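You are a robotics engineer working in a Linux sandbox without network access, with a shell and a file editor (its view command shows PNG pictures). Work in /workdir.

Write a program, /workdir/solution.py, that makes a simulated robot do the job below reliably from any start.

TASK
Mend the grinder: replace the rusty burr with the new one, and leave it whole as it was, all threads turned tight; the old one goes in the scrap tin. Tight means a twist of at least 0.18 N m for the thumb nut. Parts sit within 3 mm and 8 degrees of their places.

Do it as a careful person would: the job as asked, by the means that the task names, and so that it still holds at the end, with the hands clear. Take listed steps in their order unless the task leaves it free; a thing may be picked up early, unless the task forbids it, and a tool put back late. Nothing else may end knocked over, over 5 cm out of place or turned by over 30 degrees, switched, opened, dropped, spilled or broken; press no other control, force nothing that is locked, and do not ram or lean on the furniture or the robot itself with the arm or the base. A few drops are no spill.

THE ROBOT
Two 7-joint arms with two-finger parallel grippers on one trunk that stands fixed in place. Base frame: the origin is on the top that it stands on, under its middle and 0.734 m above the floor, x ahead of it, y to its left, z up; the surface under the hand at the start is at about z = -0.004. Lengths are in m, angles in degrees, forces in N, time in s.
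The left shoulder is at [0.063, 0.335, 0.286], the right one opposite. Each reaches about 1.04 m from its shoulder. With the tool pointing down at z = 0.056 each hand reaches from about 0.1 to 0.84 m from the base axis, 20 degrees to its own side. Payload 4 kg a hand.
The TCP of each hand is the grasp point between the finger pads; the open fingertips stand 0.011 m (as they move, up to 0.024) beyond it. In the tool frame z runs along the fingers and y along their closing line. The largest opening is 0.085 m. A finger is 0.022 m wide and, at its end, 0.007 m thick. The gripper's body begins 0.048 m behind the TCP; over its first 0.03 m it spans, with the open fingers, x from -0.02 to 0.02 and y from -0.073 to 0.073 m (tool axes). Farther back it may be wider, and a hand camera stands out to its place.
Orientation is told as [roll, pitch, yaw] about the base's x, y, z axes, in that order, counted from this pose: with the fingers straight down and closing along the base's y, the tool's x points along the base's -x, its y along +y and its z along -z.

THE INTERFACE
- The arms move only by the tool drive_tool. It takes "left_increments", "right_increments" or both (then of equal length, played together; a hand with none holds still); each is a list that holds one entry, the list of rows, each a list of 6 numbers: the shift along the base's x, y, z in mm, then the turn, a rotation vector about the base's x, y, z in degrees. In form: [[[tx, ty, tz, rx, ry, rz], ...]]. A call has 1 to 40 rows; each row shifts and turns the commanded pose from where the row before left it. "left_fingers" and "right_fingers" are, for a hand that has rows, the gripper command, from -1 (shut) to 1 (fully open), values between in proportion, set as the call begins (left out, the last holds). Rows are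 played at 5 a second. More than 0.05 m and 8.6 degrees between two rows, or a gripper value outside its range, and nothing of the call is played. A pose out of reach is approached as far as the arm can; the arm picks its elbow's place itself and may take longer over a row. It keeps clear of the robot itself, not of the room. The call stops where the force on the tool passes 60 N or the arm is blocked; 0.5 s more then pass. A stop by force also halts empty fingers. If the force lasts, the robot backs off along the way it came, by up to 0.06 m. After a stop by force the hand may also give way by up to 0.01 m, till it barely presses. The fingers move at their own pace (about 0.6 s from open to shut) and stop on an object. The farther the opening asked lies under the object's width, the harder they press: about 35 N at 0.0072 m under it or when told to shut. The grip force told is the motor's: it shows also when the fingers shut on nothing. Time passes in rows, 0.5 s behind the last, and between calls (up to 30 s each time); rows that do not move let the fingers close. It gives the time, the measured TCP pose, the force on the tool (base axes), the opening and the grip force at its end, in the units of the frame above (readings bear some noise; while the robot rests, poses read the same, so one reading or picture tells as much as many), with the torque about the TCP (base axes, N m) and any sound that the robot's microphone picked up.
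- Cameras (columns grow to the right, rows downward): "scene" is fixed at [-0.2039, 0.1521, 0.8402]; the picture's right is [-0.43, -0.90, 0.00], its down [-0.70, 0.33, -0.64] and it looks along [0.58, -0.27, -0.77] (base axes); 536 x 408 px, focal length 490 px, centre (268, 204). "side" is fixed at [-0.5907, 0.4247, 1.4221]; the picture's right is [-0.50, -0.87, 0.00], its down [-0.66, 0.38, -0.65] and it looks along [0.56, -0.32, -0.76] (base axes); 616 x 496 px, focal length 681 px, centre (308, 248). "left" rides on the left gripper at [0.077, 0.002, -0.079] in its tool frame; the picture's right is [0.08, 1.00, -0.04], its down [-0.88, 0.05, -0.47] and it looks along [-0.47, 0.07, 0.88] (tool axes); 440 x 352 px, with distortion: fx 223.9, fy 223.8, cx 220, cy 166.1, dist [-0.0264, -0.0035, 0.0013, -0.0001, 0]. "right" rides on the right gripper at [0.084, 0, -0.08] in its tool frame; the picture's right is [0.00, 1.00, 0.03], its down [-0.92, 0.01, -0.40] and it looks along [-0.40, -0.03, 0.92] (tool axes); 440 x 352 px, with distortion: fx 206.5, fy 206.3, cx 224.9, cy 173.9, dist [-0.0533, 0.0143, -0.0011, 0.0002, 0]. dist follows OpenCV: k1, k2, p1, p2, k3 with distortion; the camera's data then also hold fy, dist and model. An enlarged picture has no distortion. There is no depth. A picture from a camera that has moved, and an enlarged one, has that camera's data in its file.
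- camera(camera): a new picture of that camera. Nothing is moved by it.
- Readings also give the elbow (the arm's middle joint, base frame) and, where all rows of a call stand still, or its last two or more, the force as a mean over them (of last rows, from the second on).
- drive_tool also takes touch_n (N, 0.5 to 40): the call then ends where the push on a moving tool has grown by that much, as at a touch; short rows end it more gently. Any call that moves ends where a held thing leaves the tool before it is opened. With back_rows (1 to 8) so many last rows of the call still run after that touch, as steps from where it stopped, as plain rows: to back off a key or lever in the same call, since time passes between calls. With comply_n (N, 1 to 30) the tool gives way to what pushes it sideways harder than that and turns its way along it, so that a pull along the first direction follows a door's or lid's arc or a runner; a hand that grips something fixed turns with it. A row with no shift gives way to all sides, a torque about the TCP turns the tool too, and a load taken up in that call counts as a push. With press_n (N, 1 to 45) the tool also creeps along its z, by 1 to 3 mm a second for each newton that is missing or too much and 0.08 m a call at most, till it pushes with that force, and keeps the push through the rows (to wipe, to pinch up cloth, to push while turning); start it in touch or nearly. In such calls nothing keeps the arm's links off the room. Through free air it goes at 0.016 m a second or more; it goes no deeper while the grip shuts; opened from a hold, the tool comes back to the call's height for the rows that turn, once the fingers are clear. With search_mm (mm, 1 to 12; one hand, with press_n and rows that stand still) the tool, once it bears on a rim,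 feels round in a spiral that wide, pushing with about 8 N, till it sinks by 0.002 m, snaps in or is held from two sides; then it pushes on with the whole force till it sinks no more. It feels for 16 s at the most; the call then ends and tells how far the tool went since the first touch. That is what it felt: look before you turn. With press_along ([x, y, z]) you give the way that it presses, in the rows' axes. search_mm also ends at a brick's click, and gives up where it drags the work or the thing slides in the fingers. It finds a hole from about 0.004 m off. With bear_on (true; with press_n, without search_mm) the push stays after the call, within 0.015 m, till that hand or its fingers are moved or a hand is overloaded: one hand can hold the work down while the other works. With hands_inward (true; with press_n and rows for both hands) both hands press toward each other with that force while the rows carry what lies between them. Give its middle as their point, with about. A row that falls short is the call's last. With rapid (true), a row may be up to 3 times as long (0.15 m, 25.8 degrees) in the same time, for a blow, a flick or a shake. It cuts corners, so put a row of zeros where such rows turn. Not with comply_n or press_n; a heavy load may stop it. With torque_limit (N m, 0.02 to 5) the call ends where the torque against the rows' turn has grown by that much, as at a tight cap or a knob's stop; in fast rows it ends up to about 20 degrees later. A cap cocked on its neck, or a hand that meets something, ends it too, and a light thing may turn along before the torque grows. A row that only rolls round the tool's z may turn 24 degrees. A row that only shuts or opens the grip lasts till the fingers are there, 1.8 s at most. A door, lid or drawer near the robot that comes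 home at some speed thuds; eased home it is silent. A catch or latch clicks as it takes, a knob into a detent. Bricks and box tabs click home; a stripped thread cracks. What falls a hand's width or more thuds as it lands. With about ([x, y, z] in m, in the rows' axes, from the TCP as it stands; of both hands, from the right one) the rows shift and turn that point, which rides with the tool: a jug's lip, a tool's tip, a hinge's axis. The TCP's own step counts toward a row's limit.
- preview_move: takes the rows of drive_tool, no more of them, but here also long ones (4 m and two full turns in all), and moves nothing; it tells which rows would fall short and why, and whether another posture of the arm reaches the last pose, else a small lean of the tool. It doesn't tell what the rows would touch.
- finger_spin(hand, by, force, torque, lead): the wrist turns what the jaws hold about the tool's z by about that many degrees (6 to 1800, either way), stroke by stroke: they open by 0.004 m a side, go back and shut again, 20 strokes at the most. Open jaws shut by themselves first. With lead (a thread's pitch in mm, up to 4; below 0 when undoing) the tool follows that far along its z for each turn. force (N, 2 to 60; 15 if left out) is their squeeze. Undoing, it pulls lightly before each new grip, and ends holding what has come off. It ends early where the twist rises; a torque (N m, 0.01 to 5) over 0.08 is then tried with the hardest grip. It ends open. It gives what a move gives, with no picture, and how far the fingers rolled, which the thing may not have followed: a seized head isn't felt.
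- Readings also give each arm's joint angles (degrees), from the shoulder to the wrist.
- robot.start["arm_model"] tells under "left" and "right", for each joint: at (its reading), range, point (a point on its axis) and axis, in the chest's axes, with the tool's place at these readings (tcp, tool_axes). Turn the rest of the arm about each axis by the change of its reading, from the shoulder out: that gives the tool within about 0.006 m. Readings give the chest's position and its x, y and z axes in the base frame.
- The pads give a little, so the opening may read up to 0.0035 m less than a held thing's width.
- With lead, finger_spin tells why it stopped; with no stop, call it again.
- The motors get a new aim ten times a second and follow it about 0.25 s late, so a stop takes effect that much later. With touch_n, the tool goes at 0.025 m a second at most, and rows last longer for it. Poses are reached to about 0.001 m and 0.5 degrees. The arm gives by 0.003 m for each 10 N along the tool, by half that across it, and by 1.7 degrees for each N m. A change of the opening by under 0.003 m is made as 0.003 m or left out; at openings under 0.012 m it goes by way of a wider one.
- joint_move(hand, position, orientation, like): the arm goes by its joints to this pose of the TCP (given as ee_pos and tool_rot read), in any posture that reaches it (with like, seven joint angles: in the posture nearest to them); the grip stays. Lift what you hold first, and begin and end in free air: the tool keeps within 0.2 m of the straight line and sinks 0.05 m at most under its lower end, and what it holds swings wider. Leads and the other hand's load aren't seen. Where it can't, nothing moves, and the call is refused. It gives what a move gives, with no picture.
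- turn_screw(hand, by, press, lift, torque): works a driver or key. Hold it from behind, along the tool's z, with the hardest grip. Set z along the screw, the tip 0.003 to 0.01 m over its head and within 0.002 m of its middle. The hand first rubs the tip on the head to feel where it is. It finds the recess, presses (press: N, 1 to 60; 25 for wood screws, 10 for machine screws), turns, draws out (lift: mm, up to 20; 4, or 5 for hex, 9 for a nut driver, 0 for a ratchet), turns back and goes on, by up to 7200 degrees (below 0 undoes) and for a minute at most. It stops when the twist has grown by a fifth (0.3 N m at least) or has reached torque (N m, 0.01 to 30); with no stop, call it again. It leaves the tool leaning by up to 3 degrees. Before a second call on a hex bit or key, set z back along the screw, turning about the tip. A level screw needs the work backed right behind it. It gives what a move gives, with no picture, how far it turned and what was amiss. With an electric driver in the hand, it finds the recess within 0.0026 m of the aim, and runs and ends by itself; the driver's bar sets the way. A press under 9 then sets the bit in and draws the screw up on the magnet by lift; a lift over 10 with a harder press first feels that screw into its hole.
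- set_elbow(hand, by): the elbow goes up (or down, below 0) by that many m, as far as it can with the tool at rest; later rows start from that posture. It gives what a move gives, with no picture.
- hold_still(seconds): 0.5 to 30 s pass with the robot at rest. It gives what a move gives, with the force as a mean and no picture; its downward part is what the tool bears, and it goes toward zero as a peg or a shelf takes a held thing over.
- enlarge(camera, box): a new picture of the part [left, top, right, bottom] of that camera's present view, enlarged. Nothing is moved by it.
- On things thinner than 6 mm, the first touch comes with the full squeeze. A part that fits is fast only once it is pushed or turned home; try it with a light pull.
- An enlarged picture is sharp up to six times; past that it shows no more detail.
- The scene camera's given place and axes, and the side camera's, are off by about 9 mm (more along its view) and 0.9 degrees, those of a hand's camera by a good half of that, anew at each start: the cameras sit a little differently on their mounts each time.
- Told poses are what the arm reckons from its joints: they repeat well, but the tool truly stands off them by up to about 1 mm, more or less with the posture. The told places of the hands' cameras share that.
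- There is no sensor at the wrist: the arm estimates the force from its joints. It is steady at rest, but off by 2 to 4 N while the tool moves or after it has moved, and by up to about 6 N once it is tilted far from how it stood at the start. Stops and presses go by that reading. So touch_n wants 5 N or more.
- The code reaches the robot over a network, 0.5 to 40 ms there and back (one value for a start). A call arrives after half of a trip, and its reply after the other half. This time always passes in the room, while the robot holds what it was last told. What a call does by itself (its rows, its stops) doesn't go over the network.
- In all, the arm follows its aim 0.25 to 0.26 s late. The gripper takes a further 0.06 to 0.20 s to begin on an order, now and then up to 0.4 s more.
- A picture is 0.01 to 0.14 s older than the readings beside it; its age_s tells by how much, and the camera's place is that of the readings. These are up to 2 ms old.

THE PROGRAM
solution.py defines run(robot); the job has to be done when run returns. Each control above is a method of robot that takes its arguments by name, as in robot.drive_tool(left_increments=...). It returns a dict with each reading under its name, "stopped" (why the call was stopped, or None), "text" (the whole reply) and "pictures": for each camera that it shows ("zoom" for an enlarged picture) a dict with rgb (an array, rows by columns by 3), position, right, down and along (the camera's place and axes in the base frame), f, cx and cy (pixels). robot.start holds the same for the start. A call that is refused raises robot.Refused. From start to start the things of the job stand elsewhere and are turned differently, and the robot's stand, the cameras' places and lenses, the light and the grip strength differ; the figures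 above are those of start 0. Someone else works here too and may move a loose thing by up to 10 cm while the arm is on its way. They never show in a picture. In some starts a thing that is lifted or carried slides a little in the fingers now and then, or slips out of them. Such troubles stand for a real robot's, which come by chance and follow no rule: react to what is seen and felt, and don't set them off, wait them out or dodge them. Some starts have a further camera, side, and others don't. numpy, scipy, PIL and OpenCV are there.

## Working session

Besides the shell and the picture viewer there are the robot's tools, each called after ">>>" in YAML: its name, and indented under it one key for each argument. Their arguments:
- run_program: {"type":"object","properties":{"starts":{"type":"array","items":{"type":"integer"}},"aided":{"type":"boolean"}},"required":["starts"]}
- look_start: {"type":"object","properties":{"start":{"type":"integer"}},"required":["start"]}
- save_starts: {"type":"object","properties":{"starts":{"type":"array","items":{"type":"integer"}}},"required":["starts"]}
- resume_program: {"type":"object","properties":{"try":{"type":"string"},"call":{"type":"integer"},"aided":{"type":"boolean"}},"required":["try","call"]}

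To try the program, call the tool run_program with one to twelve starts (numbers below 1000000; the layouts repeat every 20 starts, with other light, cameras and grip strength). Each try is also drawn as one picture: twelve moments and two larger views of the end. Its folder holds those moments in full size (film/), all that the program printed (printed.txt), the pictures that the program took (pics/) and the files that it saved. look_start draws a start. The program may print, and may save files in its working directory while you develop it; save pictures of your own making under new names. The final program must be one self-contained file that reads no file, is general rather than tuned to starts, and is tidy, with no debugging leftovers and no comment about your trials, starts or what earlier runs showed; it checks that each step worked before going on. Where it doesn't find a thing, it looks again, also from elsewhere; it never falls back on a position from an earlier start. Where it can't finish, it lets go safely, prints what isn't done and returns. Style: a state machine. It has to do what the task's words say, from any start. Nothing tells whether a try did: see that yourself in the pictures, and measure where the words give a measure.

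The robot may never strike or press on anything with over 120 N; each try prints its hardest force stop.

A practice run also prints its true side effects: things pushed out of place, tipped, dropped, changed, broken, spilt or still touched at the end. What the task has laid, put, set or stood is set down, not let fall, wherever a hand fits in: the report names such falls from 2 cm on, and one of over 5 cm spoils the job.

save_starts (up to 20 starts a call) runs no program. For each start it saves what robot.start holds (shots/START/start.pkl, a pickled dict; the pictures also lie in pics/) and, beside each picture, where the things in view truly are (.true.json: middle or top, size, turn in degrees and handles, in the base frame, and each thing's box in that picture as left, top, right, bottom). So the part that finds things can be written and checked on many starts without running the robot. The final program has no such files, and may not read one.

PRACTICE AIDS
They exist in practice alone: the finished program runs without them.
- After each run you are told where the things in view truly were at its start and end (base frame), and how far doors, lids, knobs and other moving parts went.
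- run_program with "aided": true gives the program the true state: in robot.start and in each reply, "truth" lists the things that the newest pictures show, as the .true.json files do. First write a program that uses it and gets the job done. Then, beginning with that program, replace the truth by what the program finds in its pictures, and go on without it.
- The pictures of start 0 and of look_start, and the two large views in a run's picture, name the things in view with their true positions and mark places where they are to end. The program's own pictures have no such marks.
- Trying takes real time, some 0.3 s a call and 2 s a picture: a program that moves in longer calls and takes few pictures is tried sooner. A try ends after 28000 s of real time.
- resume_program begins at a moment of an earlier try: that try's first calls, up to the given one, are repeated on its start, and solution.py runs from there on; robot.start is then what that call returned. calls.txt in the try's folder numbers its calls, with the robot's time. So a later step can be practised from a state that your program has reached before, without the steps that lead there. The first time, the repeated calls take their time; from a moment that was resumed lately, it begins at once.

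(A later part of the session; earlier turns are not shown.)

```bash
cd /workdir && ls -R runs/002_start0 | head -80; head -c 6000 runs/002_start0/printed.txt; cat runs/002_start0/calls.txt | cut -c1-300
```

```text
runs/002_start0:
calls.txt
film
film.png
pics
printed.txt
solution.py

runs/002_start0/film:
00_0s.png
01_0s.png
02_0s.png
03_6s.png
04_6s.png
05_6s.png
06_6s.png
07_6s.png
08_6s.png
09_7s.png
10_7s.png
11_7s.png

runs/002_start0/pics:
000_left.json
000_left.png
000_right.json
000_right.png
000_scene.json
000_scene.png
000_side.json
000_side.png
001_zoom.json
001_zoom.png
002_zoom.json
002_zoom.png
003_zoom.json
003_zoom.png
004_zoom.json
004_zoom.png
005_zoom.json
005_zoom.png
007_left.json
007_left.png
008_zoom.json
008_zoom.png
010_zoom.json
010_zoom.png
014_left.json
014_left.png
{'grinder base': {'name': 'grinder base', 'centre': [0.201, -0.014, 0.088], 'size': [0.127, 0.127, 0.184], 'yaw': -57.0, 'tilt': 0, 'foot_top_z': [-0.004, 0.181]}, 'burr': {'name': 'burr', 'centre': [0.248, 0.098, 0.015], 'size': [0.035, 0.035, 0.038], 'yaw': -84.0, 'tilt': 0, 'foot_top_z': [-0.004, 0.034]}, 'brass hopper': {'name': 'brass hopper', 'centre': [0.201, -0.014, 0.118], 'size': [0.085, 0.085, 0.078], 'yaw': -57.0, 'tilt': 0, 'foot_top_z': [0.079, 0.158]}, 'grinder crank': {'name': 'grinder crank', 'centre': [0.223, -0.048, 0.173], 'size': [0.099, 0.022, 0.03], 'yaw': -57.0, 'tilt': 0, 'foot_top_z': [0.158, 0.188]}, 'thumb nut': {'name': 'thumb nut', 'centre': [0.201, -0.014, 0.178], 'size': [0.025, 0.025, 0.018], 'yaw': -57.0, 'tilt': 0, 'foot_top_z': [0.169, 0.187]}, 'rusty burr': {'name': 'rusty burr', 'centre': [0.201, -0.014, 0.098], 'size': [0.035, 0.035, 0.038], 'yaw': -57.0, 'tilt': 0, 'foot_top_z': [0.079, 0.117]}, 'scrap': {'name': 'scrap', 'top': [0.273, -0.336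, 0.0], 'size': [0.101, 0.079], 'yaw': -83.0}, 'grinder leaflet': {'name': 'grinder leaflet', 'centre': [0.467, -0.178, 0.129], 'size': [0.42, 0.193, 0.265], 'yaw': -80.0, 'tilt': 0, 'foot_top_z': [-0.004, 0.262]}, 'scrap tin': {'name': 'scrap tin', 'centre': [0.273, -0.336, 0.008], 'size': [0.107, 0.085, 0.024], 'yaw': -83.0, 'tilt': 0, 'foot_top_z': [-0.004, 0.02]}}
1.77 times; it has an f, cx and cy of its own ['stopped', 'text', '1.77 times; it has an f, cx and cy of its own', 'truth', 'pictures'] {'position': array([-0.2039,  0.1521,  0.8402]), 'right': array([-0.4257, -0.9048,  0.    ]), 'down': array([-0.6953,  0.3271, -0.64  ]), 'along': array([ 0.5791, -0.2725, -0.7684]), 'f': 868.3, 'cx': 291.1, 'cy': 299.8, 'age_s': 0.041, 'rgb': (408, 536, 3)} 0.46045684814453125
time: 3.3
left_ee_pos: [0.2008, -0.0152, 0.2784]
left_tool_rot: [0.0, 0.0, -90.3]
left_contact_force: [1.4, 0.7, 0.8]
left_ft_torque: [0.0, 0.24, -0.09]
left_gripper_width: 0.0853
left_finger_force: 0.0
left_joint angles: [17.0, 25.8, -72.5, 98.4, 25.5, 74.9, 175.4]
left_elbow: [0.2329, 0.287, 0.6671]
right_ee_pos: [0.4548, -0.2983, 0.3558]
right_tool_rot: [0.0, -0.1, 0.0]
right_contact_force: [-0.5, -0.1, 0.7]
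right_ft_torque: [0.04, -0.05, -0.01]
right_gripper_width: 0.0853
right_finger_force: 0.1
right_joint angles: [-44.8, 33.8, -87.2, 83.1, 34.0, 94.1, 141.0]
right_elbow: [0.2139, -0.4999, 0.6389]
left joints allow a turn about the tool's z of: [40.0, -360.0]
chest position: [0.0001, -0.0001, 0.2858]
chest axes: [[1.0, 0.0, 0.0], [0.0, 1.0, 0.0], [0.0, 0.0, 1.0]]
['stopped', 'text', 'time', 'left_ee_pos', 'left_tool_rot', 'left_contact_force', 'left_ft_torque', 'left_gripper_width', 'left_finger_force', 'left_joint angles', 'left_elbow', 'right_ee_pos', 'right_tool_rot', 'right_contact_force', 'right_ft_torque', 'right_gripper_width', 'right_finger_force', 'right_joint angles', 'right_elbow', "left joints allow a turn about the tool's z of", 'chest position', 'chest axes', 'truth', 'pictures'] []
1.9717273712158203
taken
{'position': array([0.2027, 0.0614, 0.3579]), 'right': array([0.9968, 0.0726, 0.0348]), 'down': array([ 0.0475, -0.8795,  0.4736]), 'along': array([ 0.065 , -0.4704, -0.8801]), 'f': 693.6, 'cx': 219.7, 'cy': 332.3, 'age_s': 0.048, 'rgb': (351, 440, 3)}
time: 4.5
left_ee_pos: [0.2017, -0.0142, 0.222]
left_tool_rot: [0.0, 0.0, -89.6]
left_contact_force: [-0.5, 0.1, 0.2]
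left_ft_torque: [0.16, -0.23, 0.06]
left_gripper_width: 0.0853
left_finger_force: 0.0
left_joint angles: [17.0, 35.5, -78.1, 105.3, 37.0, 70.7, 163.1]
left_elbow: [0.2919, 0.2699, 0.632]
right_ee_pos: [0.4549, -0.2983, 0.3557]
right_tool_rot: [0.0, -0.1, 0.0]
right_contact_force: [-0.6, 0.0, 0.6]
right_ft_torque: [0.02, -0.05, -0.01]
right_gripper_width: 0.0853
right_finger_force: 0.0
right_joint angles: [-44.8, 33.9, -87.2, 83.1, 34.0, 94.1, 141.0]
right_elbow: [0.2139, -0.4999, 0.6389]
left joints allow a turn about the tool's z of: [50.0, -360.0]
chest position: [0.0001, -0.0001, 0.2858]
chest axes: [[1.0, 0.0, 0.0], [0.0, 1.0, 0.0], [0.0, 0.0, 1.0]]
['stopped', 'text', 'time', 'left_ee_pos', 'left_tool_rot', 'left_contact_force', 'left_ft_torque', 'left_gripper_width', 'left_finger_force', 'left_joint angles', 'left_elbow', 'right_ee_pos', 'right_tool_rot', 'right_contact_force', 'right_ft_torque', 'right_gripper_width', 'right_finger_force', 'right_joint angles', 'right_elbow', "left joints allow a turn about the tool's z of", 'chest position', 'chest axes', 'truth', 'pictures'] []
time: 5.6
left_ee_pos: [0.2014, 0.0767, 0.224]
left_tool_rot: [0.1, -0.2, -90.1]
left_contact_force: [-0.7, -0.7, -1.0]
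left_ft_torque: [0.35, -0.2, 0.01]
left_gripper_width: 0.0853
left_finger_force: 0.0
left_joint angles: [-3.0, 39.6, -99.7, 118.2, 40.8, 74.2, 157.5]
left_elbow: [0.322, 0.357, 0.6139]
right_ee_pos: [0.4548, -0.2983, 0.3557]
right_tool_rot: [0.0, -0.1, 0.0]
right_contact_force: [-0.6, 0.0, 0.7]
right_ft_torque: [0.02, -0.06, -0.01]
right_gripper_width: 0.0853
right_finger_force: 0.1
right_joint angles: [-44.9, 33.9, -87.2, 83.1, 33.9, 94.1, 141.0]
right_elbow: [0.2139, -0.4999, 0.6389]
left joints allow a turn about the tool's z of: [50.0, -360.0]
chest position: [0.0001, -0.0001, 0.2858]
chest axes: [[1.0, 0.0, 0.0], [0.0, 1.0, 0.0], [0.0, 0.0, 1.0]]
['stopped', 'text', 'time', 'left_ee_pos', 'left_tool_rot', 'left_contact_force', 'left_ft_torque', 'left_gripper_width', 'left_finger_force', 'left_joint angles', 'left_elbow', 'right_ee_pos', 'right_tool_rot', 'right_contact_force1 0.1 s enlarge
2 0.1 s enlarge
3 0.1 s enlarge
4 0.1 s enlarge
5 0.2 s enlarge
6 3.3 s drive_tool
7 3.3 s camera
8 3.3 s enlarge
9 4.5 s drive_tool
10 4.5 s enlarge
11 5.6 s drive_tool
12 6.6 s drive_tool
13 6.6 s camera
```

```bash
cd /workdir && mkdir -p tools && cat > tools/mont.py <<'EOF'
import sys,glob
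from PIL import Image, ImageDraw
def mont(files,out,cols=3,scale=1.0):
    ims=[Image.open(f).convert('RGB') for f in files]
    W=int(max(i.size[0] for i in ims)*scale);H=int(max(i.size[1] for i in ims)*scale)
    rows=(len(ims)+cols-1)//cols
    m=Image.new('RGB',(W*cols,H*rows))
    for k,(im,f) in enumerate(zip(ims,files)):
        im=im.resize((int(im.size[0]*scale),int(im.size[1]*scale)),Image.LANCZOS)
        ImageDraw.Draw(im).text((3,3),'/'.join(f.split('/')[-3:]).replace('/pics',''),fill=(0,255,0))
        m.paste(im,((k%cols)*W,(k//cols)*H))
    m.save(out)
if __name__=='__main__':
    mont(sys.argv[4:],sys.argv[1],int(sys.argv[2]),float(sys.argv[3]))
EOF
python3 tools/mont.py pics/a.png 3 1.2 runs/002_start0/pics/00[1-9]*.png runs/002_start0/pics/01*.png
```

```text
(no output)
```

View /workdir/pics/a.png

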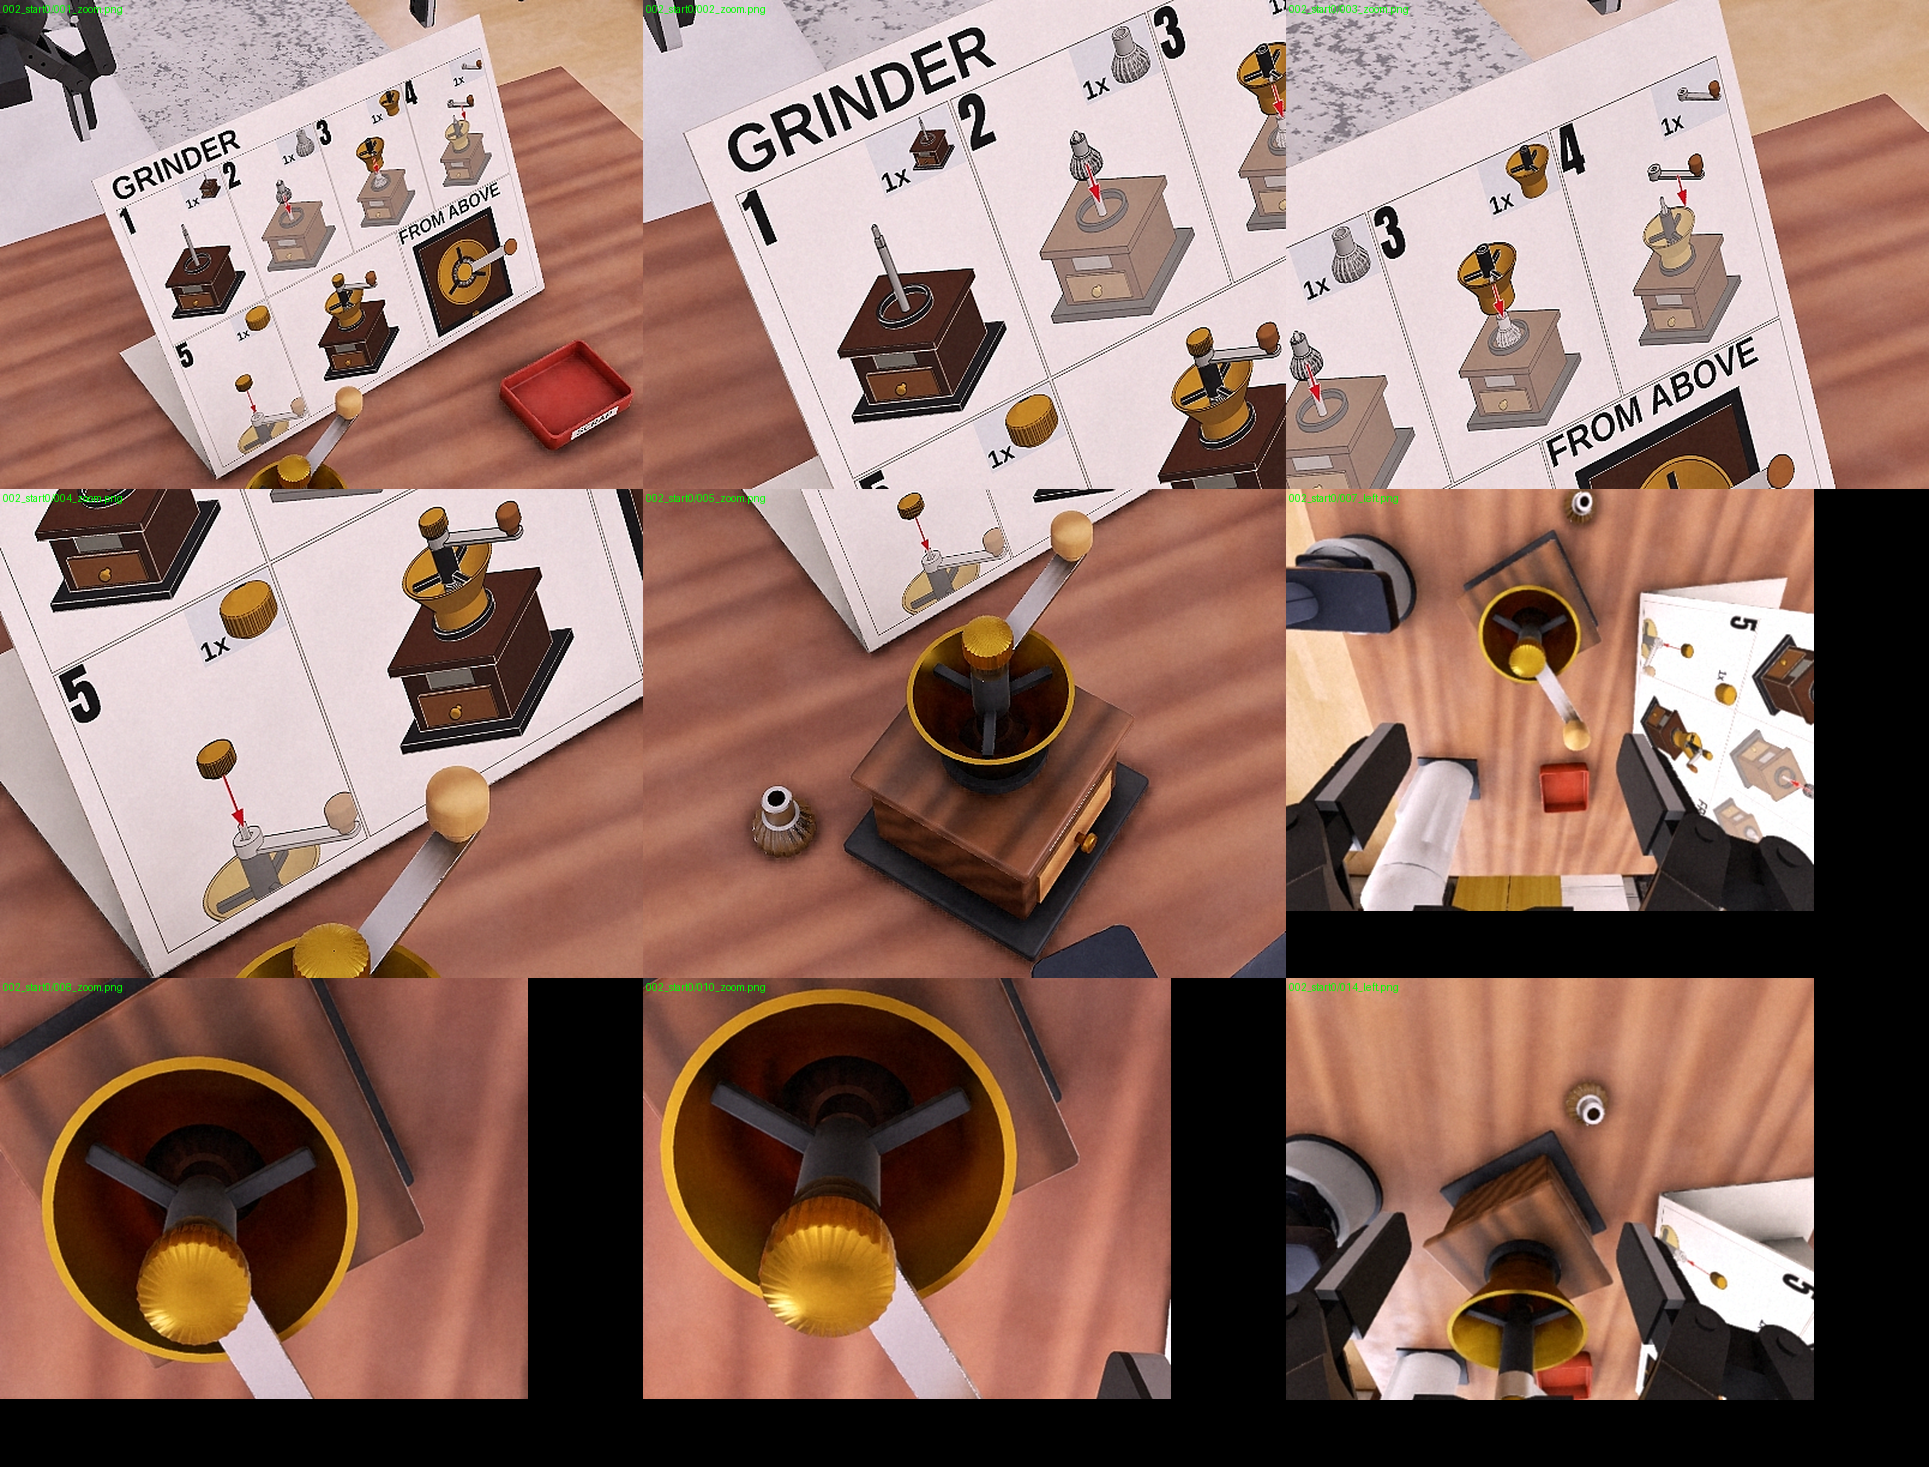

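```bash
cd /workdir && mkdir -p dev && cat > dev/xlib.py <<'EOF'
import numpy as np, os, sys, time
from scipy.spatial.transform import Rotation as Rot
np.set_printoptions(precision=4,suppress=True,linewidth=200)
R0=np.diag([-1.,1,-1])
def RR(rpy): return Rot.from_euler('xyz',rpy,degrees=True).as_matrix()@R0
class A:
    def __init__(s,robot):
        s.r=robot; s.last=robot.start; s.T={}; s.upd(robot.start)
    def upd(s,r):
        for t in r.get('truth',[]) or []: s.T[t['name']]=t
    def pose(s,h):
        return np.array(s.last[h+'_ee_pos']), RR(s.last[h+'_tool_rot'])
    def show(s,h,tag=''):
        l=s.last
        extra=[x for x in l['text'].split('\n') if not any(x.startswith(k) for k in ['time','left_','right_','chest','left joints','right joints'])]
        print(tag,'t',l['time'],l[h+'_ee_pos'],l[h+'_tool_rot'],'F',l[h+'_contact_force'],'M',l[h+'_ft_torque'],'w',l[h+'_gripper_width'],l[h+'_finger_force'],l['stopped'] or '',extra or '')
    def rows(s,h,rows,tag='',fingers=None,**kw):
        if fingers is not None: kw[h+'_fingers']=float(np.clip(fingers/0.085*2-1,-1,1))
        s.last=s.r.drive_tool(**{h+'_increments':[[list(map(float,r)) for r in rows]]},**kw)
        s.upd(s.last); s.show(h,tag)
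    def move(s,h,p,rpy,tag='',step=40,**kw):
        p0,Ra=s.pose(h); Rb=RR(rpy) if np.ndim(rpy)==1 else rpy
        d=(np.array(p)-p0)*1000; rv=Rot.from_matrix(Rb@Ra.T).as_rotvec(degrees=True)
        n=int(max(1,np.ceil(np.linalg.norm(d)/step),np.ceil(np.linalg.norm(rv)/8)))
        s.rows(h,[np.r_[d,rv]/n]*n,tag=f'{tag} to {np.array(p)}',**kw)
    def grip(s,h,w): s.rows(h,[[0]*6],'grip',fingers=w)
    def call(s,h,name,**kw):
        s.last=getattr(s.r,name)(**kw); s.upd(s.last); s.show(h,name)
    def zoom(s,cam,p,half):
        c=s.r.camera(camera=cam)['pictures'][cam] if cam in('left','right') or cam not in s.r.start['pictures'] else s.r.start['pictures'][cam]
        d=np.array(p)-c['position']; z=d@c['along']; u=c['cx']+c['f']*(d@c['right'])/z; v=c['cy']+c['f']*(d@c['down'])/z
        k=c['f']*half/z
        r=s.r.enlarge(camera=cam,box=[int(u-k*1.25),int(v-k),int(u+k*1.25),int(v+k)]); s.upd(r); return r
    def tr(s,*names):
        for n in names: print('   TRUE',s.T.get(n))
EOF
cat > solution.py <<'EOF'
import sys; sys.path.insert(0,'/workdir/dev')
from xlib import *
def run(robot):
    a=A(robot); h='left'
    g=np.array(a.T['thumb nut']['centre']); yaw=-57
    a.move(h,g+[0,0,0.08],[0,0,yaw],fingers=0.045)
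    for i in range(3): a.rows(h,[[0]*6],'still')
    for d in [[0.3,0,0],[0.3,0,0],[0.3,0,0],[-0.3,0,0],[-0.3,0,0],[-0.3,0,0],[-0.3,0,0],[0,0.5,0],[0,0.5,0],[0,-0.5,0],[0,-0.5,0],[0,0,-5],[0,0,-5],[0,0,5],[0,0,5],[5,0,0],[-5,0,0],[0,5,0],[0,-5,0]]:
        a.rows(h,[d+[0,0,0]],str(d))
    a.call(h,'hold_still',seconds=1)
    for i in range(3): a.move(h,g+[0,0,0.05],[0,0,yaw])
    for i in range(3): a.move(h,g+[0,0,0.019],[0,0,yaw])
    a.zoom('left',g,0.03)
    a.zoom('scene',g,0.08)
    a.grip(h,0.02)
    a.zoom('left',g,0.03)
    t=time.time()
    a.call(h,'finger_spin',hand=h,by=-360,force=30,lead=-1.0); print(time.time()-t)
    a.zoom('left',g,0.03); a.tr('thumb nut','grinder base','grinder crank')
    a.call(h,'finger_spin',hand=h,by=-360,force=30,lead=-1.0)
    a.zoom('left',g,0.03); a.tr('thumb nut','grinder base','grinder crank')
EOF
```

```text
(no output)
```

>>> run_program:
  starts: [0]
  aided: true

```text
start 0: the program ran to its end; ended at 83 s after 42 calls; force stops 0; side effects: none; picture: runs/003_start0/film.png
truly, at the start (base frame, m): grinder base middle [0.201, -0.014, 0.088], turned -57.0 degrees; burr middle [0.248, 0.098, 0.015], turned -84.0 degrees; brass hopper middle [0.201, -0.014, 0.118], turned -57.0 degrees; grinder crank middle [0.223, -0.048, 0.173], turned -57.0 degrees; thumb nut middle [0.201, -0.014, 0.178], turned -57.0 degrees; rusty burr middle [0.201, -0.014, 0.098], turned -57.0 degrees; scrap top [0.273, -0.336, 0.0], turned -83.0 degrees; grinder leaflet middle [0.467, -0.178, 0.129], turned -80.0 degrees; scrap tin middle [0.273, -0.336, 0.008], turned -83.0 degrees
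truly, at the end (base frame, m): grinder base middle [0.201, -0.014, 0.088], turned -57.0 degrees; burr middle [0.248, 0.098, 0.015], turned -84.0 degrees; brass hopper middle [0.201, -0.014, 0.118], turned -57.0 degrees; grinder crank middle [0.223, -0.048, 0.171], turned -57.0 degrees; thumb nut middle [0.201, -0.014, 0.18], turned -58.0 degrees; rusty burr middle [0.201, -0.014, 0.098], turned -57.0 degrees; scrap top [0.273, -0.336, 0.0], turned -83.0 degrees; grinder leaflet middle [0.467, -0.178, 0.129], turned -80.0 degrees; scrap tin middle [0.273, -0.336, 0.008], turned -83.0 degrees
2011, -0.0094, 0.258] [0.0, 0.1, -57.2] F [-0.4, -0.3, -0.2] M [0.27, -0.14, -0.03] w 0.0452 0.0  
[0, -5, 0] t 18.5 [0.2011, -0.0142, 0.2576] [0.0, 0.2, -57.2] F [-0.6, 2.1, 0.3] M [-0.05, -0.15, 0.02] w 0.0452 0.1  
hold_still t 20.0 [0.2011, -0.014, 0.2578] [0.0, 0.2, -57.2] F [-0.7, 2.2, 0.2] M [-0.07, -0.16, 0.01] w 0.0452 0.2  
 to [ 0.201 -0.014  0.228] t 20.7 [0.2009, -0.0144, 0.2278] [0.3, -0.2, -56.7] F [0.5, 1.4, 1.3] M [0.14, -0.03, -0.06] w 0.0452 0.1  
 to [ 0.201 -0.014  0.228] t 21.5 [0.2013, -0.0145, 0.2283] [0.0, 0.2, -57.2] F [-0.2, 1.3, 0.4] M [0.01, -0.1, 0.02] w 0.0452 0.0  
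 to [ 0.201 -0.014  0.228] t 22.2 [0.2007, -0.0128, 0.2283] [-0.4, -0.1, -57.2] F [0.2, 0.8, -0.2] M [0.16, -0.07, 0.1] w 0.0452 0.1  
 to [ 0.201 -0.014  0.197] t 23.0 [0.2012, -0.0143, 0.1962] [0.2, 0.0, -56.7] F [0.1, 1.0, -0.1] M [0.08, -0.01, 0.05] w 0.0452 0.1  
 to [ 0.201 -0.014  0.197] t 23.8 [0.2009, -0.0151, 0.1978] [0.2, -0.2, -57.2] F [0.3, 1.1, -1.4] M [0.09, 0.03, 0.09] w 0.0452 0.0  
 to [ 0.201 -0.014  0.197] t 24.5 [0.2009, -0.0131, 0.1965] [-0.5, 0.1, -56.6] F [0.7, 0.3, -0.9] M [0.21, -0.1, 0.0] w 0.0452 0.0  
grip t 26.3 [0.2013, -0.013, 0.1967] [-0.4, 0.0, -56.6] F [0.3, 0.8, -0.8] M [0.17, -0.15, 0.01] w 0.0245 20.6  
finger_spin t 53.8 [0.2016, -0.0138, 0.1976] [0.4, -0.1, 123.6] F [0.7, 1.6, -0.3] M [0.03, 0.15, 0.07] w 0.0372 0.0  ['fingers rolled: -360.0', 'strokes: 3']
38.538325548172
   TRUE {'name': 'thumb nut', 'centre': [0.201, -0.014, 0.179], 'size': [0.025, 0.025, 0.018], 'yaw': -57.0, 'tilt': 0, 'foot_top_z': [0.17, 0.188]}
   TRUE {'name': 'grinder base', 'centre': [0.201, -0.014, 0.088], 'size': [0.127, 0.127, 0.184], 'yaw': -57.0, 'tilt': 0, 'foot_top_z': [-0.004, 0.181]}
   TRUE {'name': 'grinder crank', 'centre': [0.223, -0.048, 0.171], 'size': [0.099, 0.022, 0.03], 'yaw': -57.0, 'tilt': 3, 'foot_top_z': [0.154, 0.189]}
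finger_spin t 82.7 [0.2014, -0.0142, 0.1987] [-0.3, 0.0, -56.5] F [0.3, 1.0, -1.0] M [0.11, 0.07, -0.06] w 0.0372 0.0  ['fingers rolled: -360.0', 'strokes: 3']
   TRUE {'name': 'thumb nut', 'centre': [0.201, -0.014, 0.18], 'size': [0.025, 0.025, 0.018], 'yaw': -58.0, 'tilt': 0, 'foot_top_z': [0.171, 0.189]}
   TRUE {'name': 'grinder base', 'centre': [0.201, -0.014, 0.088], 'size': [0.127, 0.127, 0.184], 'yaw': -57.0, 'tilt': 0, 'foot_top_z': [-0.004, 0.181]}
   TRUE {'name': 'grinder crank', 'centre': [0.223, -0.048, 0.171], 'size': [0.099, 0.022, 0.03], 'yaw': -57.0, 'tilt': 4, 'foot_top_z': [0.152, 0.189]}
```

```bash
cd /workdir && head -24 runs/003_start0/printed.txt | cut -c1-110; python3 tools/mont.py pics/a.png 3 1 runs/003_start0/pics/*zoom.png
```

```text
 to [ 0.201 -0.014  0.258] t 2.3 [0.2012, -0.0145, 0.258] [0.0, 0.2, -57.3] F [0.9, 0.8, 0.0] M [0.1, 0.16, 0.
still t 3.0 [0.2012, -0.0146, 0.2579] [0.0, 0.2, -57.2] F [0.7, 0.8, -0.2] M [0.17, 0.07, 0.14] w 0.0452 0.1  
still t 3.8 [0.2013, -0.0146, 0.2579] [0.0, 0.2, -57.2] F [0.9, 0.7, -0.1] M [0.18, 0.09, 0.13] w 0.0452 0.1  
still t 4.5 [0.2013, -0.0146, 0.2579] [0.0, 0.2, -57.2] F [0.7, 0.7, -0.2] M [0.17, 0.07, 0.14] w 0.0452 0.0  
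[0.3, 0, 0] t 5.2 [0.2013, -0.0146, 0.2579] [0.0, 0.2, -57.2] F [0.7, 0.8, -0.2] M [0.16, 0.08, 0.14] w 0.0452
[0.3, 0, 0] t 6.0 [0.2023, -0.0151, 0.2579] [0.0, 0.2, -57.2] F [0.4, 0.7, -0.1] M [0.2, -0.09, 0.17] w 0.0452
[0.3, 0, 0] t 6.7 [0.2022, -0.015, 0.2579] [0.0, 0.2, -57.2] F [0.3, 0.6, -0.2] M [0.21, -0.09, 0.16] w 0.0452
[-0.3, 0, 0] t 7.5 [0.2022, -0.015, 0.2579] [0.0, 0.2, -57.2] F [0.4, 0.5, -0.1] M [0.22, -0.08, 0.16] w 0.045
[-0.3, 0, 0] t 8.2 [0.2022, -0.015, 0.2579] [0.0, 0.2, -57.2] F [0.4, 0.6, -0.2] M [0.21, -0.08, 0.16] w 0.045
[-0.3, 0, 0] t 8.9 [0.2012, -0.0146, 0.2579] [0.0, 0.2, -57.2] F [1.0, 0.4, -0.6] M [0.11, -0.11, 0.1] w 0.045
[-0.3, 0, 0] t 9.7 [0.2013, -0.0147, 0.2579] [0.0, 0.2, -57.2] F [1.1, 0.5, -0.6] M [0.1, -0.09, 0.1] w 0.0452
[0, 0.5, 0] t 10.4 [0.2013, -0.0147, 0.2579] [0.0, 0.2, -57.2] F [1.2, 0.5, -0.5] M [0.11, -0.07, 0.1] w 0.045
[0, 0.5, 0] t 11.1 [0.2017, -0.0137, 0.2577] [0.0, 0.2, -57.2] F [1.1, 0.2, -0.6] M [0.25, -0.1, 0.07] w 0.045
[0, -0.5, 0] t 11.9 [0.2017, -0.0138, 0.2578] [0.0, 0.2, -57.2] F [1.3, 0.1, -0.7] M [0.26, -0.07, 0.06] w 0.0
[0, -0.5, 0] t 12.6 [0.2011, -0.0147, 0.2578] [0.0, 0.2, -57.2] F [1.2, 1.0, -0.7] M [0.0, 0.05, 0.05] w 0.045
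[0, 0, -5] t 13.3 [0.2014, -0.0143, 0.2531] [0.0, 0.2, -57.2] F [1.3, 0.4, 0.5] M [0.15, 0.18, 0.07] w 0.0452 
[0, 0, -5] t 14.1 [0.2015, -0.0149, 0.2482] [0.0, 0.2, -57.2] F [0.4, 0.6, 0.2] M [0.2, 0.03, 0.08] w 0.0452 0
[0, 0, 5] t 14.8 [0.2013, -0.0145, 0.2528] [0.0, 0.2, -57.2] F [0.5, 0.8, -1.9] M [0.19, -0.04, 0.01] w 0.0452
[0, 0, 5] t 15.5 [0.2012, -0.0147, 0.2586] [0.0, 0.1, -57.2] F [0.1, 1.5, -2.7] M [-0.08, 0.04, -0.02] w 0.045
[5, 0, 0] t 16.3 [0.2059, -0.0145, 0.2581] [-0.1, 0.2, -57.2] F [-1.6, 2.1, -1.4] M [-0.08, -0.27, -0.03] w 0.
[-5, 0, 0] t 17.0 [0.2005, -0.0141, 0.2579] [0.0, 0.2, -57.2] F [0.3, 1.2, -0.2] M [0.0, 0.08, 0.03] w 0.0452 
[0, 5, 0] t 17.7 [0.2011, -0.0094, 0.258] [0.0, 0.1, -57.2] F [-0.4, -0.3, -0.2] M [0.27, -0.14, -0.03] w 0.04
[0, -5, 0] t 18.5 [0.2011, -0.0142, 0.2576] [0.0, 0.2, -57.2] F [-0.6, 2.1, 0.3] M [-0.05, -0.15, 0.02] w 0.04
hold_still t 20.0 [0.2011, -0.014, 0.2578] [0.0, 0.2, -57.2] F [-0.7, 2.2, 0.2] M [-0.07, -0.16, 0.01] w 0.045
```

View /workdir/pics/a.png

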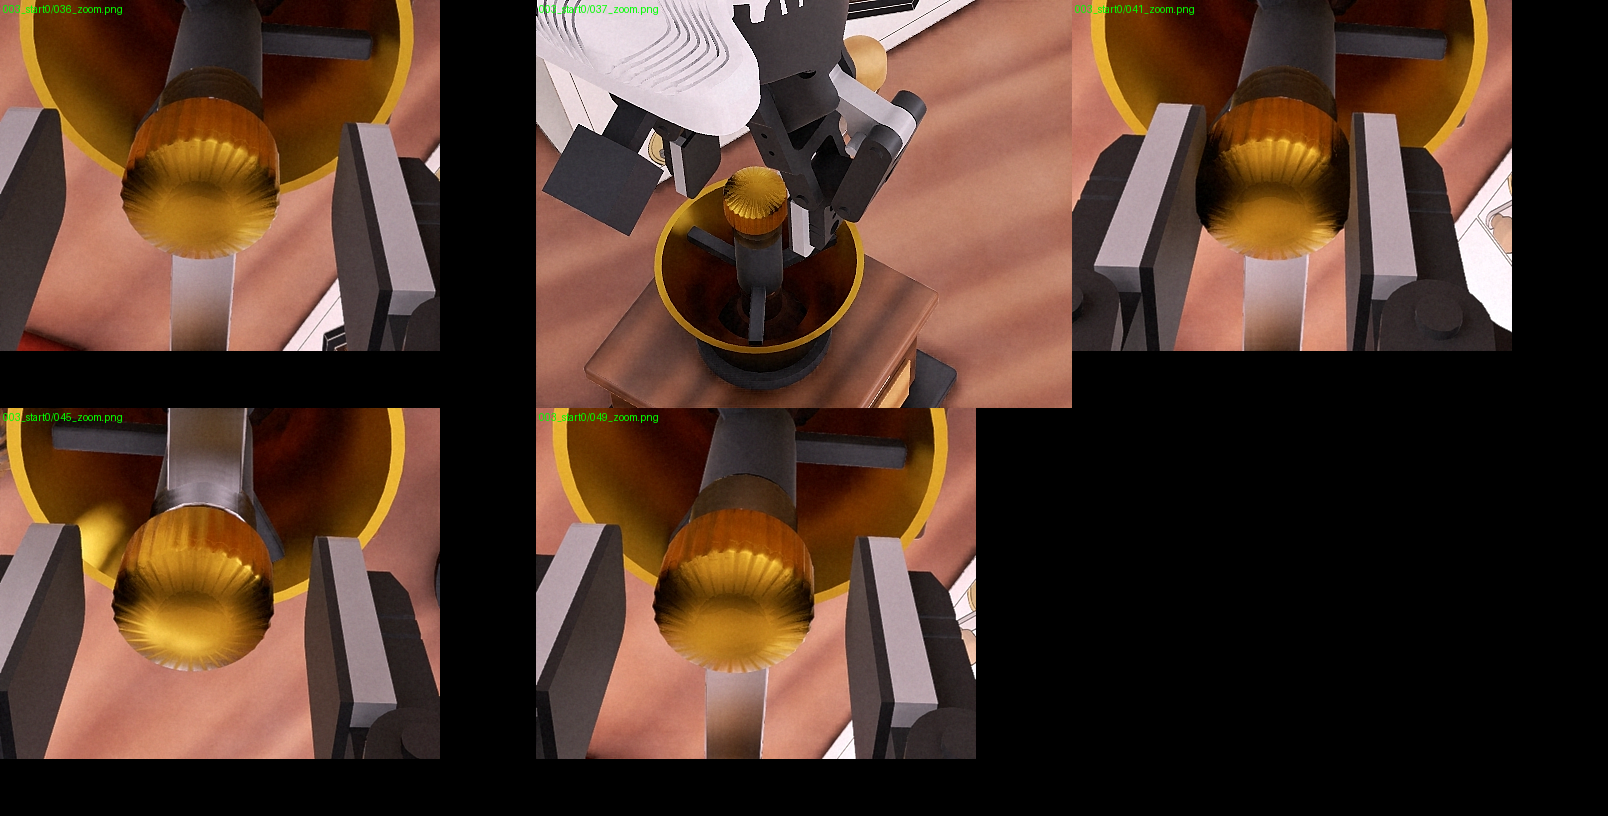

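```bash
cd /workdir && python3 - <<'EOF'
s=open('dev/xlib.py').read()
s=s.replace("s.T={}; s.upd(robot.start)","s.T={}; s.upd(robot.start)\n        if 'left_ee_pos' not in s.last: s.last=robot.hold_still(seconds=0.5)\n        s.cmd={h:s.pose(h) for h in ('left','right')}; s.cams={}")
s=s.replace("p0,Ra=s.pose(h); Rb","p0,Ra=s.cmd[h]; Rb")
s=s.replace("        s.upd(s.last); s.show(h,tag)","""        p,R=s.cmd[h]
        for r in rows: p=p+np.array(r[:3])/1000; R=Rot.from_rotvec(r[3:],degrees=True).as_matrix()@R
        s.cmd[h]=(p,R)
        if s.last['stopped'] or 'press_n' in kw or 'comply_n' in kw: s.cmd[h]=s.pose(h)
        s.upd(s.last); s.show(h,tag)""")
s=s.replace("s.upd(s.last); s.show(h,name)","s.upd(s.last); s.show(h,name)\n        if name!='hold_still': s.cmd[h]=s.pose(h)")
s=s.replace("""        c=s.r.camera(camera=cam)['pictures'][cam] if cam in('left','right') or cam not in s.r.start['pictures'] else s.r.start['pictures'][cam]
""","""        if cam not in s.cams:
            s.cams[cam]=(s.r.camera(camera=cam)['pictures'][cam], s.pose(cam) if cam in ('left','right') else None)
        c,ps=s.cams[cam]; c=dict(c)
        if ps is not None:
            p1,R1=s.pose(cam); D=R1@ps[1].T
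            c['position']=p1+D@(c['position']-ps[0])
            for k in ('right','down','along'): c[k]=D@c[k]
""")
open('dev/xlib.py','w').write(s)
EOF
cat > solution.py <<'EOF'
import sys; sys.path.insert(0,'/workdir/dev')
from xlib import *
def run(robot):
    a=A(robot); h='left'
    g=np.array([0.201,-0.014,0]); yaw=-57; Z=np.array([0,0,1.]); tz=-0.004
    t=time.time()
    a.call(h,'finger_spin',hand=h,by=-1800,force=15,lead=-1.0); print(time.time()-t)
    a.zoom('left',g+Z*.18,0.03); a.tr('thumb nut')
    if a.last['left_gripper_width']>0.03:
        a.call(h,'finger_spin',hand=h,by=-1800,force=15,lead=-1.0); print(time.time()-t)
        a.zoom('left',g+Z*.18,0.03); a.tr('thumb nut')
    a.call(h,'hold_still',seconds=0.5)
EOF
```

```text
(no output)
```

>>> resume_program:
  try: "runs/003_start0"
  call: 42
  aided: true

```text
start 0: the program ran to its end; ended at 227 s after 6 calls; force stops 0; side effects: none; picture: runs/004_start0/film.png
truly, at the start (base frame, m): grinder base middle [0.201, -0.014, 0.088], turned -57.0 degrees; burr middle [0.248, 0.098, 0.015], turned -84.0 degrees; brass hopper middle [0.201, -0.014, 0.118], turned -57.0 degrees; grinder crank middle [0.223, -0.048, 0.173], turned -57.0 degrees; thumb nut middle [0.201, -0.014, 0.178], turned -57.0 degrees; rusty burr middle [0.201, -0.014, 0.098], turned -57.0 degrees; scrap top [0.273, -0.336, 0.0], turned -83.0 degrees; grinder leaflet middle [0.467, -0.178, 0.129], turned -80.0 degrees; scrap tin middle [0.273, -0.336, 0.008], turned -83.0 degrees
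truly, at the end (base frame, m): grinder base middle [0.201, -0.014, 0.088], turned -57.0 degrees; burr middle [0.248, 0.098, 0.015], turned -84.0 degrees; brass hopper middle [0.201, -0.014, 0.118], turned -57.0 degrees; grinder crank middle [0.223, -0.048, 0.171], turned -57.0 degrees; thumb nut middle [0.201, -0.014, 0.183], turned -51.0 degrees; rusty burr middle [0.201, -0.014, 0.098], turned -57.0 degrees; scrap top [0.273, -0.336, 0.0], turned -83.0 degrees; grinder leaflet middle [0.467, -0.178, 0.129], turned -80.0 degrees; scrap tin middle [0.273, -0.336, 0.008], turned -83.0 degrees
finger_spin t 154.8 [0.201, -0.0141, 0.2007] [0.3, -0.3, -46.5] F [0.9, 1.1, -1.6] M [0.09, 0.05, 0.11] w 0.0372 0.0  ['fingers rolled: -730.0', 'strokes: 5']
85.69029784202576
   TRUE {'name': 'thumb nut', 'centre': [0.201, -0.014, 0.182], 'size': [0.025, 0.025, 0.018], 'yaw': -49.0, 'tilt': 0, 'foot_top_z': [0.173, 0.191]}
finger_spin t 226.4 [0.2016, -0.0144, 0.2023] [0.3, 0.2, -46.8] F [0.9, 0.3, -1.4] M [0.09, 0.21, -0.06] w 0.0372 0.1  ['fingers rolled: -720.0', 'strokes: 5']
176.1721625328064
   TRUE {'name': 'thumb nut', 'centre': [0.201, -0.014, 0.183], 'size': [0.025, 0.025, 0.018], 'yaw': -51.0, 'tilt': 0, 'foot_top_z': [0.175, 0.192]}
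hold_still t 227.4 [0.2016, -0.0144, 0.2023] [0.3, 0.2, -46.8] F [1.1, 0.2, -1.3] M [0.12, 0.22, -0.05] w 0.0372 0.1
```

```bash
cd /workdir && cat runs/004_start0/calls.txt | tail -8; cat > solution.py <<'EOF'
import sys; sys.path.insert(0,'/workdir/dev')
from xlib import *
def run(robot):
    a=A(robot); h='left'
    g=np.array([0.201,-0.014,0]); yaw=-57; Z=np.array([0,0,1.]); tz=-0.004
    t=time.time()
    print(a.last['text'])
    for k in range(8):
        j7=a.last['left_joint angles'][6]
        d=j7-165
        n=int(np.ceil(abs(d)/23.9))
        a.rows(h,[[0,0,0,0,0,d/n]]*n,'back'); print(a.last['left_joint angles'],time.time()-t)
        a.grip(h,0.02)
        zt=-a.cmd[h][1][:,2]
        a.rows(h,[np.r_[0,0,0,zt*23.5]]*14,'turn'); print(a.last['left_joint angles'],time.time()-t)
        a.rows(h,[[0,0,2,0,0,0]]*2+[[0]*6]*2,'pull')
        a.zoom('left',g+Z*.18,0.03); a.tr('thumb nut','grinder base')
        if a.last['left_contact_force'][2]>-3.5: break
        a.rows(h,[[0,0,-3.1,0,0,0]],'unpull')
        a.grip(h,0.035)
EOF
```

```text
41 82.7 s camera
42 82.8 s enlarge
43 154.8 s finger_spin
44 154.9 s camera
45 154.9 s enlarge
46 226.4 s finger_spin
47 226.4 s enlarge
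48 227.4 s hold_still
```

>>> resume_program:
  try: "runs/004_start0"
  call: 48
  aided: true

```text
start 0: the program ran to its end; ended at 254 s after 13 calls; force stops 0; side effects: ml nut is still touched; picture: runs/005_start0/film.png
truly, at the start (base frame, m): grinder base middle [0.201, -0.014, 0.088], turned -57.0 degrees; burr middle [0.248, 0.098, 0.015], turned -84.0 degrees; brass hopper middle [0.201, -0.014, 0.118], turned -57.0 degrees; grinder crank middle [0.223, -0.048, 0.173], turned -57.0 degrees; thumb nut middle [0.201, -0.014, 0.178], turned -57.0 degrees; rusty burr middle [0.201, -0.014, 0.098], turned -57.0 degrees; scrap top [0.273, -0.336, 0.0], turned -83.0 degrees; grinder leaflet middle [0.467, -0.178, 0.129], turned -80.0 degrees; scrap tin middle [0.273, -0.336, 0.008], turned -83.0 degrees
truly, at the end (base frame, m): grinder base middle [0.201, -0.015, 0.088], turned -57.0 degrees; burr middle [0.248, 0.098, 0.015], turned -84.0 degrees; brass hopper middle [0.202, -0.015, 0.118], turned -57.0 degrees; grinder crank middle [0.223, -0.049, 0.171], turned -57.0 degrees; thumb nut middle [0.202, -0.015, 0.187], turned -107.0 degrees; rusty burr middle [0.201, -0.015, 0.098], turned -57.0 degrees; scrap top [0.273, -0.336, 0.0], turned -83.0 degrees; grinder leaflet middle [0.467, -0.178, 0.129], turned -80.0 degrees; scrap tin middle [0.273, -0.336, 0.008], turned -83.0 degrees
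2.4, 60.1, -175.8]
left_elbow: [0.0061, 0.1709, 0.672]
right_ee_pos: [0.4549, -0.2983, 0.3557]
right_tool_rot: [0.0, -0.1, 0.0]
right_contact_force: [-0.3, 0.2, -0.3]
right_mean force: [-0.3, 0.21, -0.26]
right_ft_torque: [-0.03, -0.05, -0.02]
right_gripper_width: 0.0853
right_finger_force: 0.1
right_joint angles: [-44.8, 33.8, -87.1, 83.1, 33.9, 94.1, 141.1]
right_elbow: [0.214, -0.5001, 0.6391]
chest position: [0.0001, -0.0001, 0.2858]
chest axes: [[1.0, 0.0, 0.0], [0.0, 1.0, 0.0], [0.0, 0.0, 1.0]]
back t 232.7 [0.2021, -0.0149, 0.2026] [0.1, 0.4, -27.7] F [0.1, 1.1, -0.9] M [0.04, 0.12, 0.1] w 0.0372 0.0  
[19.5, 61.7, -103.0, 107.0, 58.8, 92.9, 77.0] 3.793653726577759
grip t 233.9 [0.2017, -0.0139, 0.2022] [0.2, 0.4, -27.7] F [0.3, 0.8, -0.7] M [0.2, 0.02, 0.06] w 0.0245 20.3  
turn t 238.6 [0.2009, -0.0141, 0.2025] [0.0, 0.2, -58.1] F [1.2, 4.4, -2.4] M [0.18, 0.1, 0.12] w 0.024 20.3  
[123.0, 42.9, 92.2, 110.6, -44.2, 76.6, -139.1] 15.259616136550903
pull t 240.0 [0.201, -0.0142, 0.2063] [-0.1, 0.3, -58.5] F [-1.0, 3.7, -4.3] M [0.09, 0.08, -0.02] w 0.024 19.7  
   TRUE {'name': 'thumb nut', 'centre': [0.201, -0.015, 0.188], 'size': [0.025, 0.025, 0.018], 'yaw': -79.0, 'tilt': 1, 'foot_top_z': [0.179, 0.197]}
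   TRUE {'name': 'grinder base', 'centre': [0.201, -0.014, 0.088], 'size': [0.127, 0.127, 0.184], 'yaw': -57.0, 'tilt': 0, 'foot_top_z': [-0.004, 0.181]}
unpull t 240.8 [0.2014, -0.0146, 0.2033] [-0.1, 0.1, -58.5] F [0.2, 2.8, -2.0] M [-0.08, 0.22, 0.06] w 0.024 19.4  
grip t 241.7 [0.2015, -0.0147, 0.2034] [0.0, 0.2, -58.5] F [1.3, 2.0, -1.4] M [-0.12, 0.22, 0.09] w 0.0352 0.1  
back t 246.3 [0.2014, -0.0148, 0.2031] [0.0, 0.4, -2.4] F [1.2, -0.2, 0.2] M [0.35, 0.17, 0.02] w 0.0352 0.0  
[17.8, 56.0, -97.5, 107.1, 55.0, 86.3, 56.3] 25.42637300491333
grip t 247.4 [0.2017, -0.0145, 0.2033] [0.1, 0.3, -2.5] F [1.9, 0.4, 0.1] M [0.13, 0.27, -0.01] w 0.024 17.3  
turn t 252.2 [0.2008, -0.0146, 0.2033] [0.1, 0.5, -33.1] F [1.0, 1.4, 0.2] M [0.12, 0.13, 0.06] w 0.0235 20.0  
[122.6, 41.9, 90.9, 110.2, -43.3, 76.1, -165.1] 38.840336322784424
pull t 253.5 [0.2012, -0.0148, 0.2067] [0.1, 0.5, -33.3] F [0.9, 0.7, -2.3] M [0.18, 0.16, 0.02] w 0.0235 19.9  
   TRUE {'name': 'thumb nut', 'centre': [0.202, -0.015, 0.187], 'size': [0.025, 0.025, 0.018], 'yaw': -107.0, 'tilt': 0, 'foot_top_z': [0.178, 0.196]}
   TRUE {'name': 'grinder base', 'centre': [0.201, -0.015, 0.088], 'size': [0.127, 0.127, 0.184], 'yaw': -57.0, 'tilt': 0, 'foot_top_z': [-0.004, 0.181]}
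```

```bash
cd /workdir && cat runs/005_start0/calls.txt | tail -14; cat > solution.py <<'EOF'
import sys; sys.path.insert(0,'/workdir/dev')
from xlib import *
def run(robot):
    a=A(robot); h='left'
    g=np.array([0.201,-0.0143,0]); yaw=-57; Z=np.array([0,0,1.]); tz=-0.004
    t=time.time()
    a.move(h,g+Z*0.24,[0,0,yaw],step=10)
    a.zoom('left',g+Z*.22,0.03); a.tr('thumb nut')
    pn=np.array([0.30,0.18,0])
    a.move(h,pn+Z*0.24,[0,0,yaw])
    a.move(h,pn+Z*0.04,[0,0,yaw]); print(a.last['left_joint angles'])
    a.move(h,pn+Z*0.015,[0,0,yaw],step=2,touch_n=6)
    a.grip(h,0.045)
    a.move(h,pn+Z*0.07,[0,0,yaw])
    a.zoom('left',pn+Z*.005,0.025); a.tr('thumb nut')
    a.move(h,pn+Z*0.24,[0,0,yaw])
    a.move(h,g+Z*0.24,[0,0,yaw])
    a.zoom('left',g+Z*.17,0.025)
    a.move(h,g+Z*0.2,[0,0,yaw])
    a.zoom('left',g+Z*.17,0.02)
    a.move(h,g+Z*0.183,[0,0,yaw])
    a.grip(h,0.0)
    a.zoom('left',g+Z*.17,0.025)
    for i in range(5): a.rows(h,[[0,0,2.5,0,0,0]]*2,'up')
    a.tr('grinder crank')
    a.zoom('left',g+Z*.18,0.025)
    a.move(h,g+Z*0.24,[0,0,yaw])
    a.zoom('left',g+Z*.17,0.025)
    a.zoom('scene',g+Z*.15,0.05)
    pc=np.array([0.33,0.13,0])
    a.move(h,pc+Z*0.24,[0,0,yaw])
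    a.move(h,pc+Z*0.04,[0,0,-90]); print(a.last['left_joint angles'])
    a.move(h,pc+Z*0.01,[0,0,-90],step=2,touch_n=6)
    a.zoom('left',pc+Z*.005,0.03);a.tr('grinder crank')
    a.grip(h,0.045)
    a.move(h,pc+Z*0.07,[0,0,-90])
    a.zoom('left',pc+[0,-0.03,0.005],0.06); a.tr('grinder crank')
    a.zoom('scene',pc+[0,-0.03,0.005],0.06)
    a.move(h,pc+Z*0.24,[0,0,-90])
    a.move(h,g+Z*0.24,[0,0,yaw])
EOF
```

```text
48 227.4 s hold_still
49 232.7 s drive_tool
50 233.9 s drive_tool
51 238.6 s drive_tool
52 240.0 s drive_tool
53 240.0 s camera
54 240.1 s enlarge
55 240.8 s drive_tool
56 241.7 s drive_tool
57 246.3 s drive_tool
58 247.4 s drive_tool
59 252.2 s drive_tool
60 253.5 s drive_tool
61 253.6 s enlarge
```

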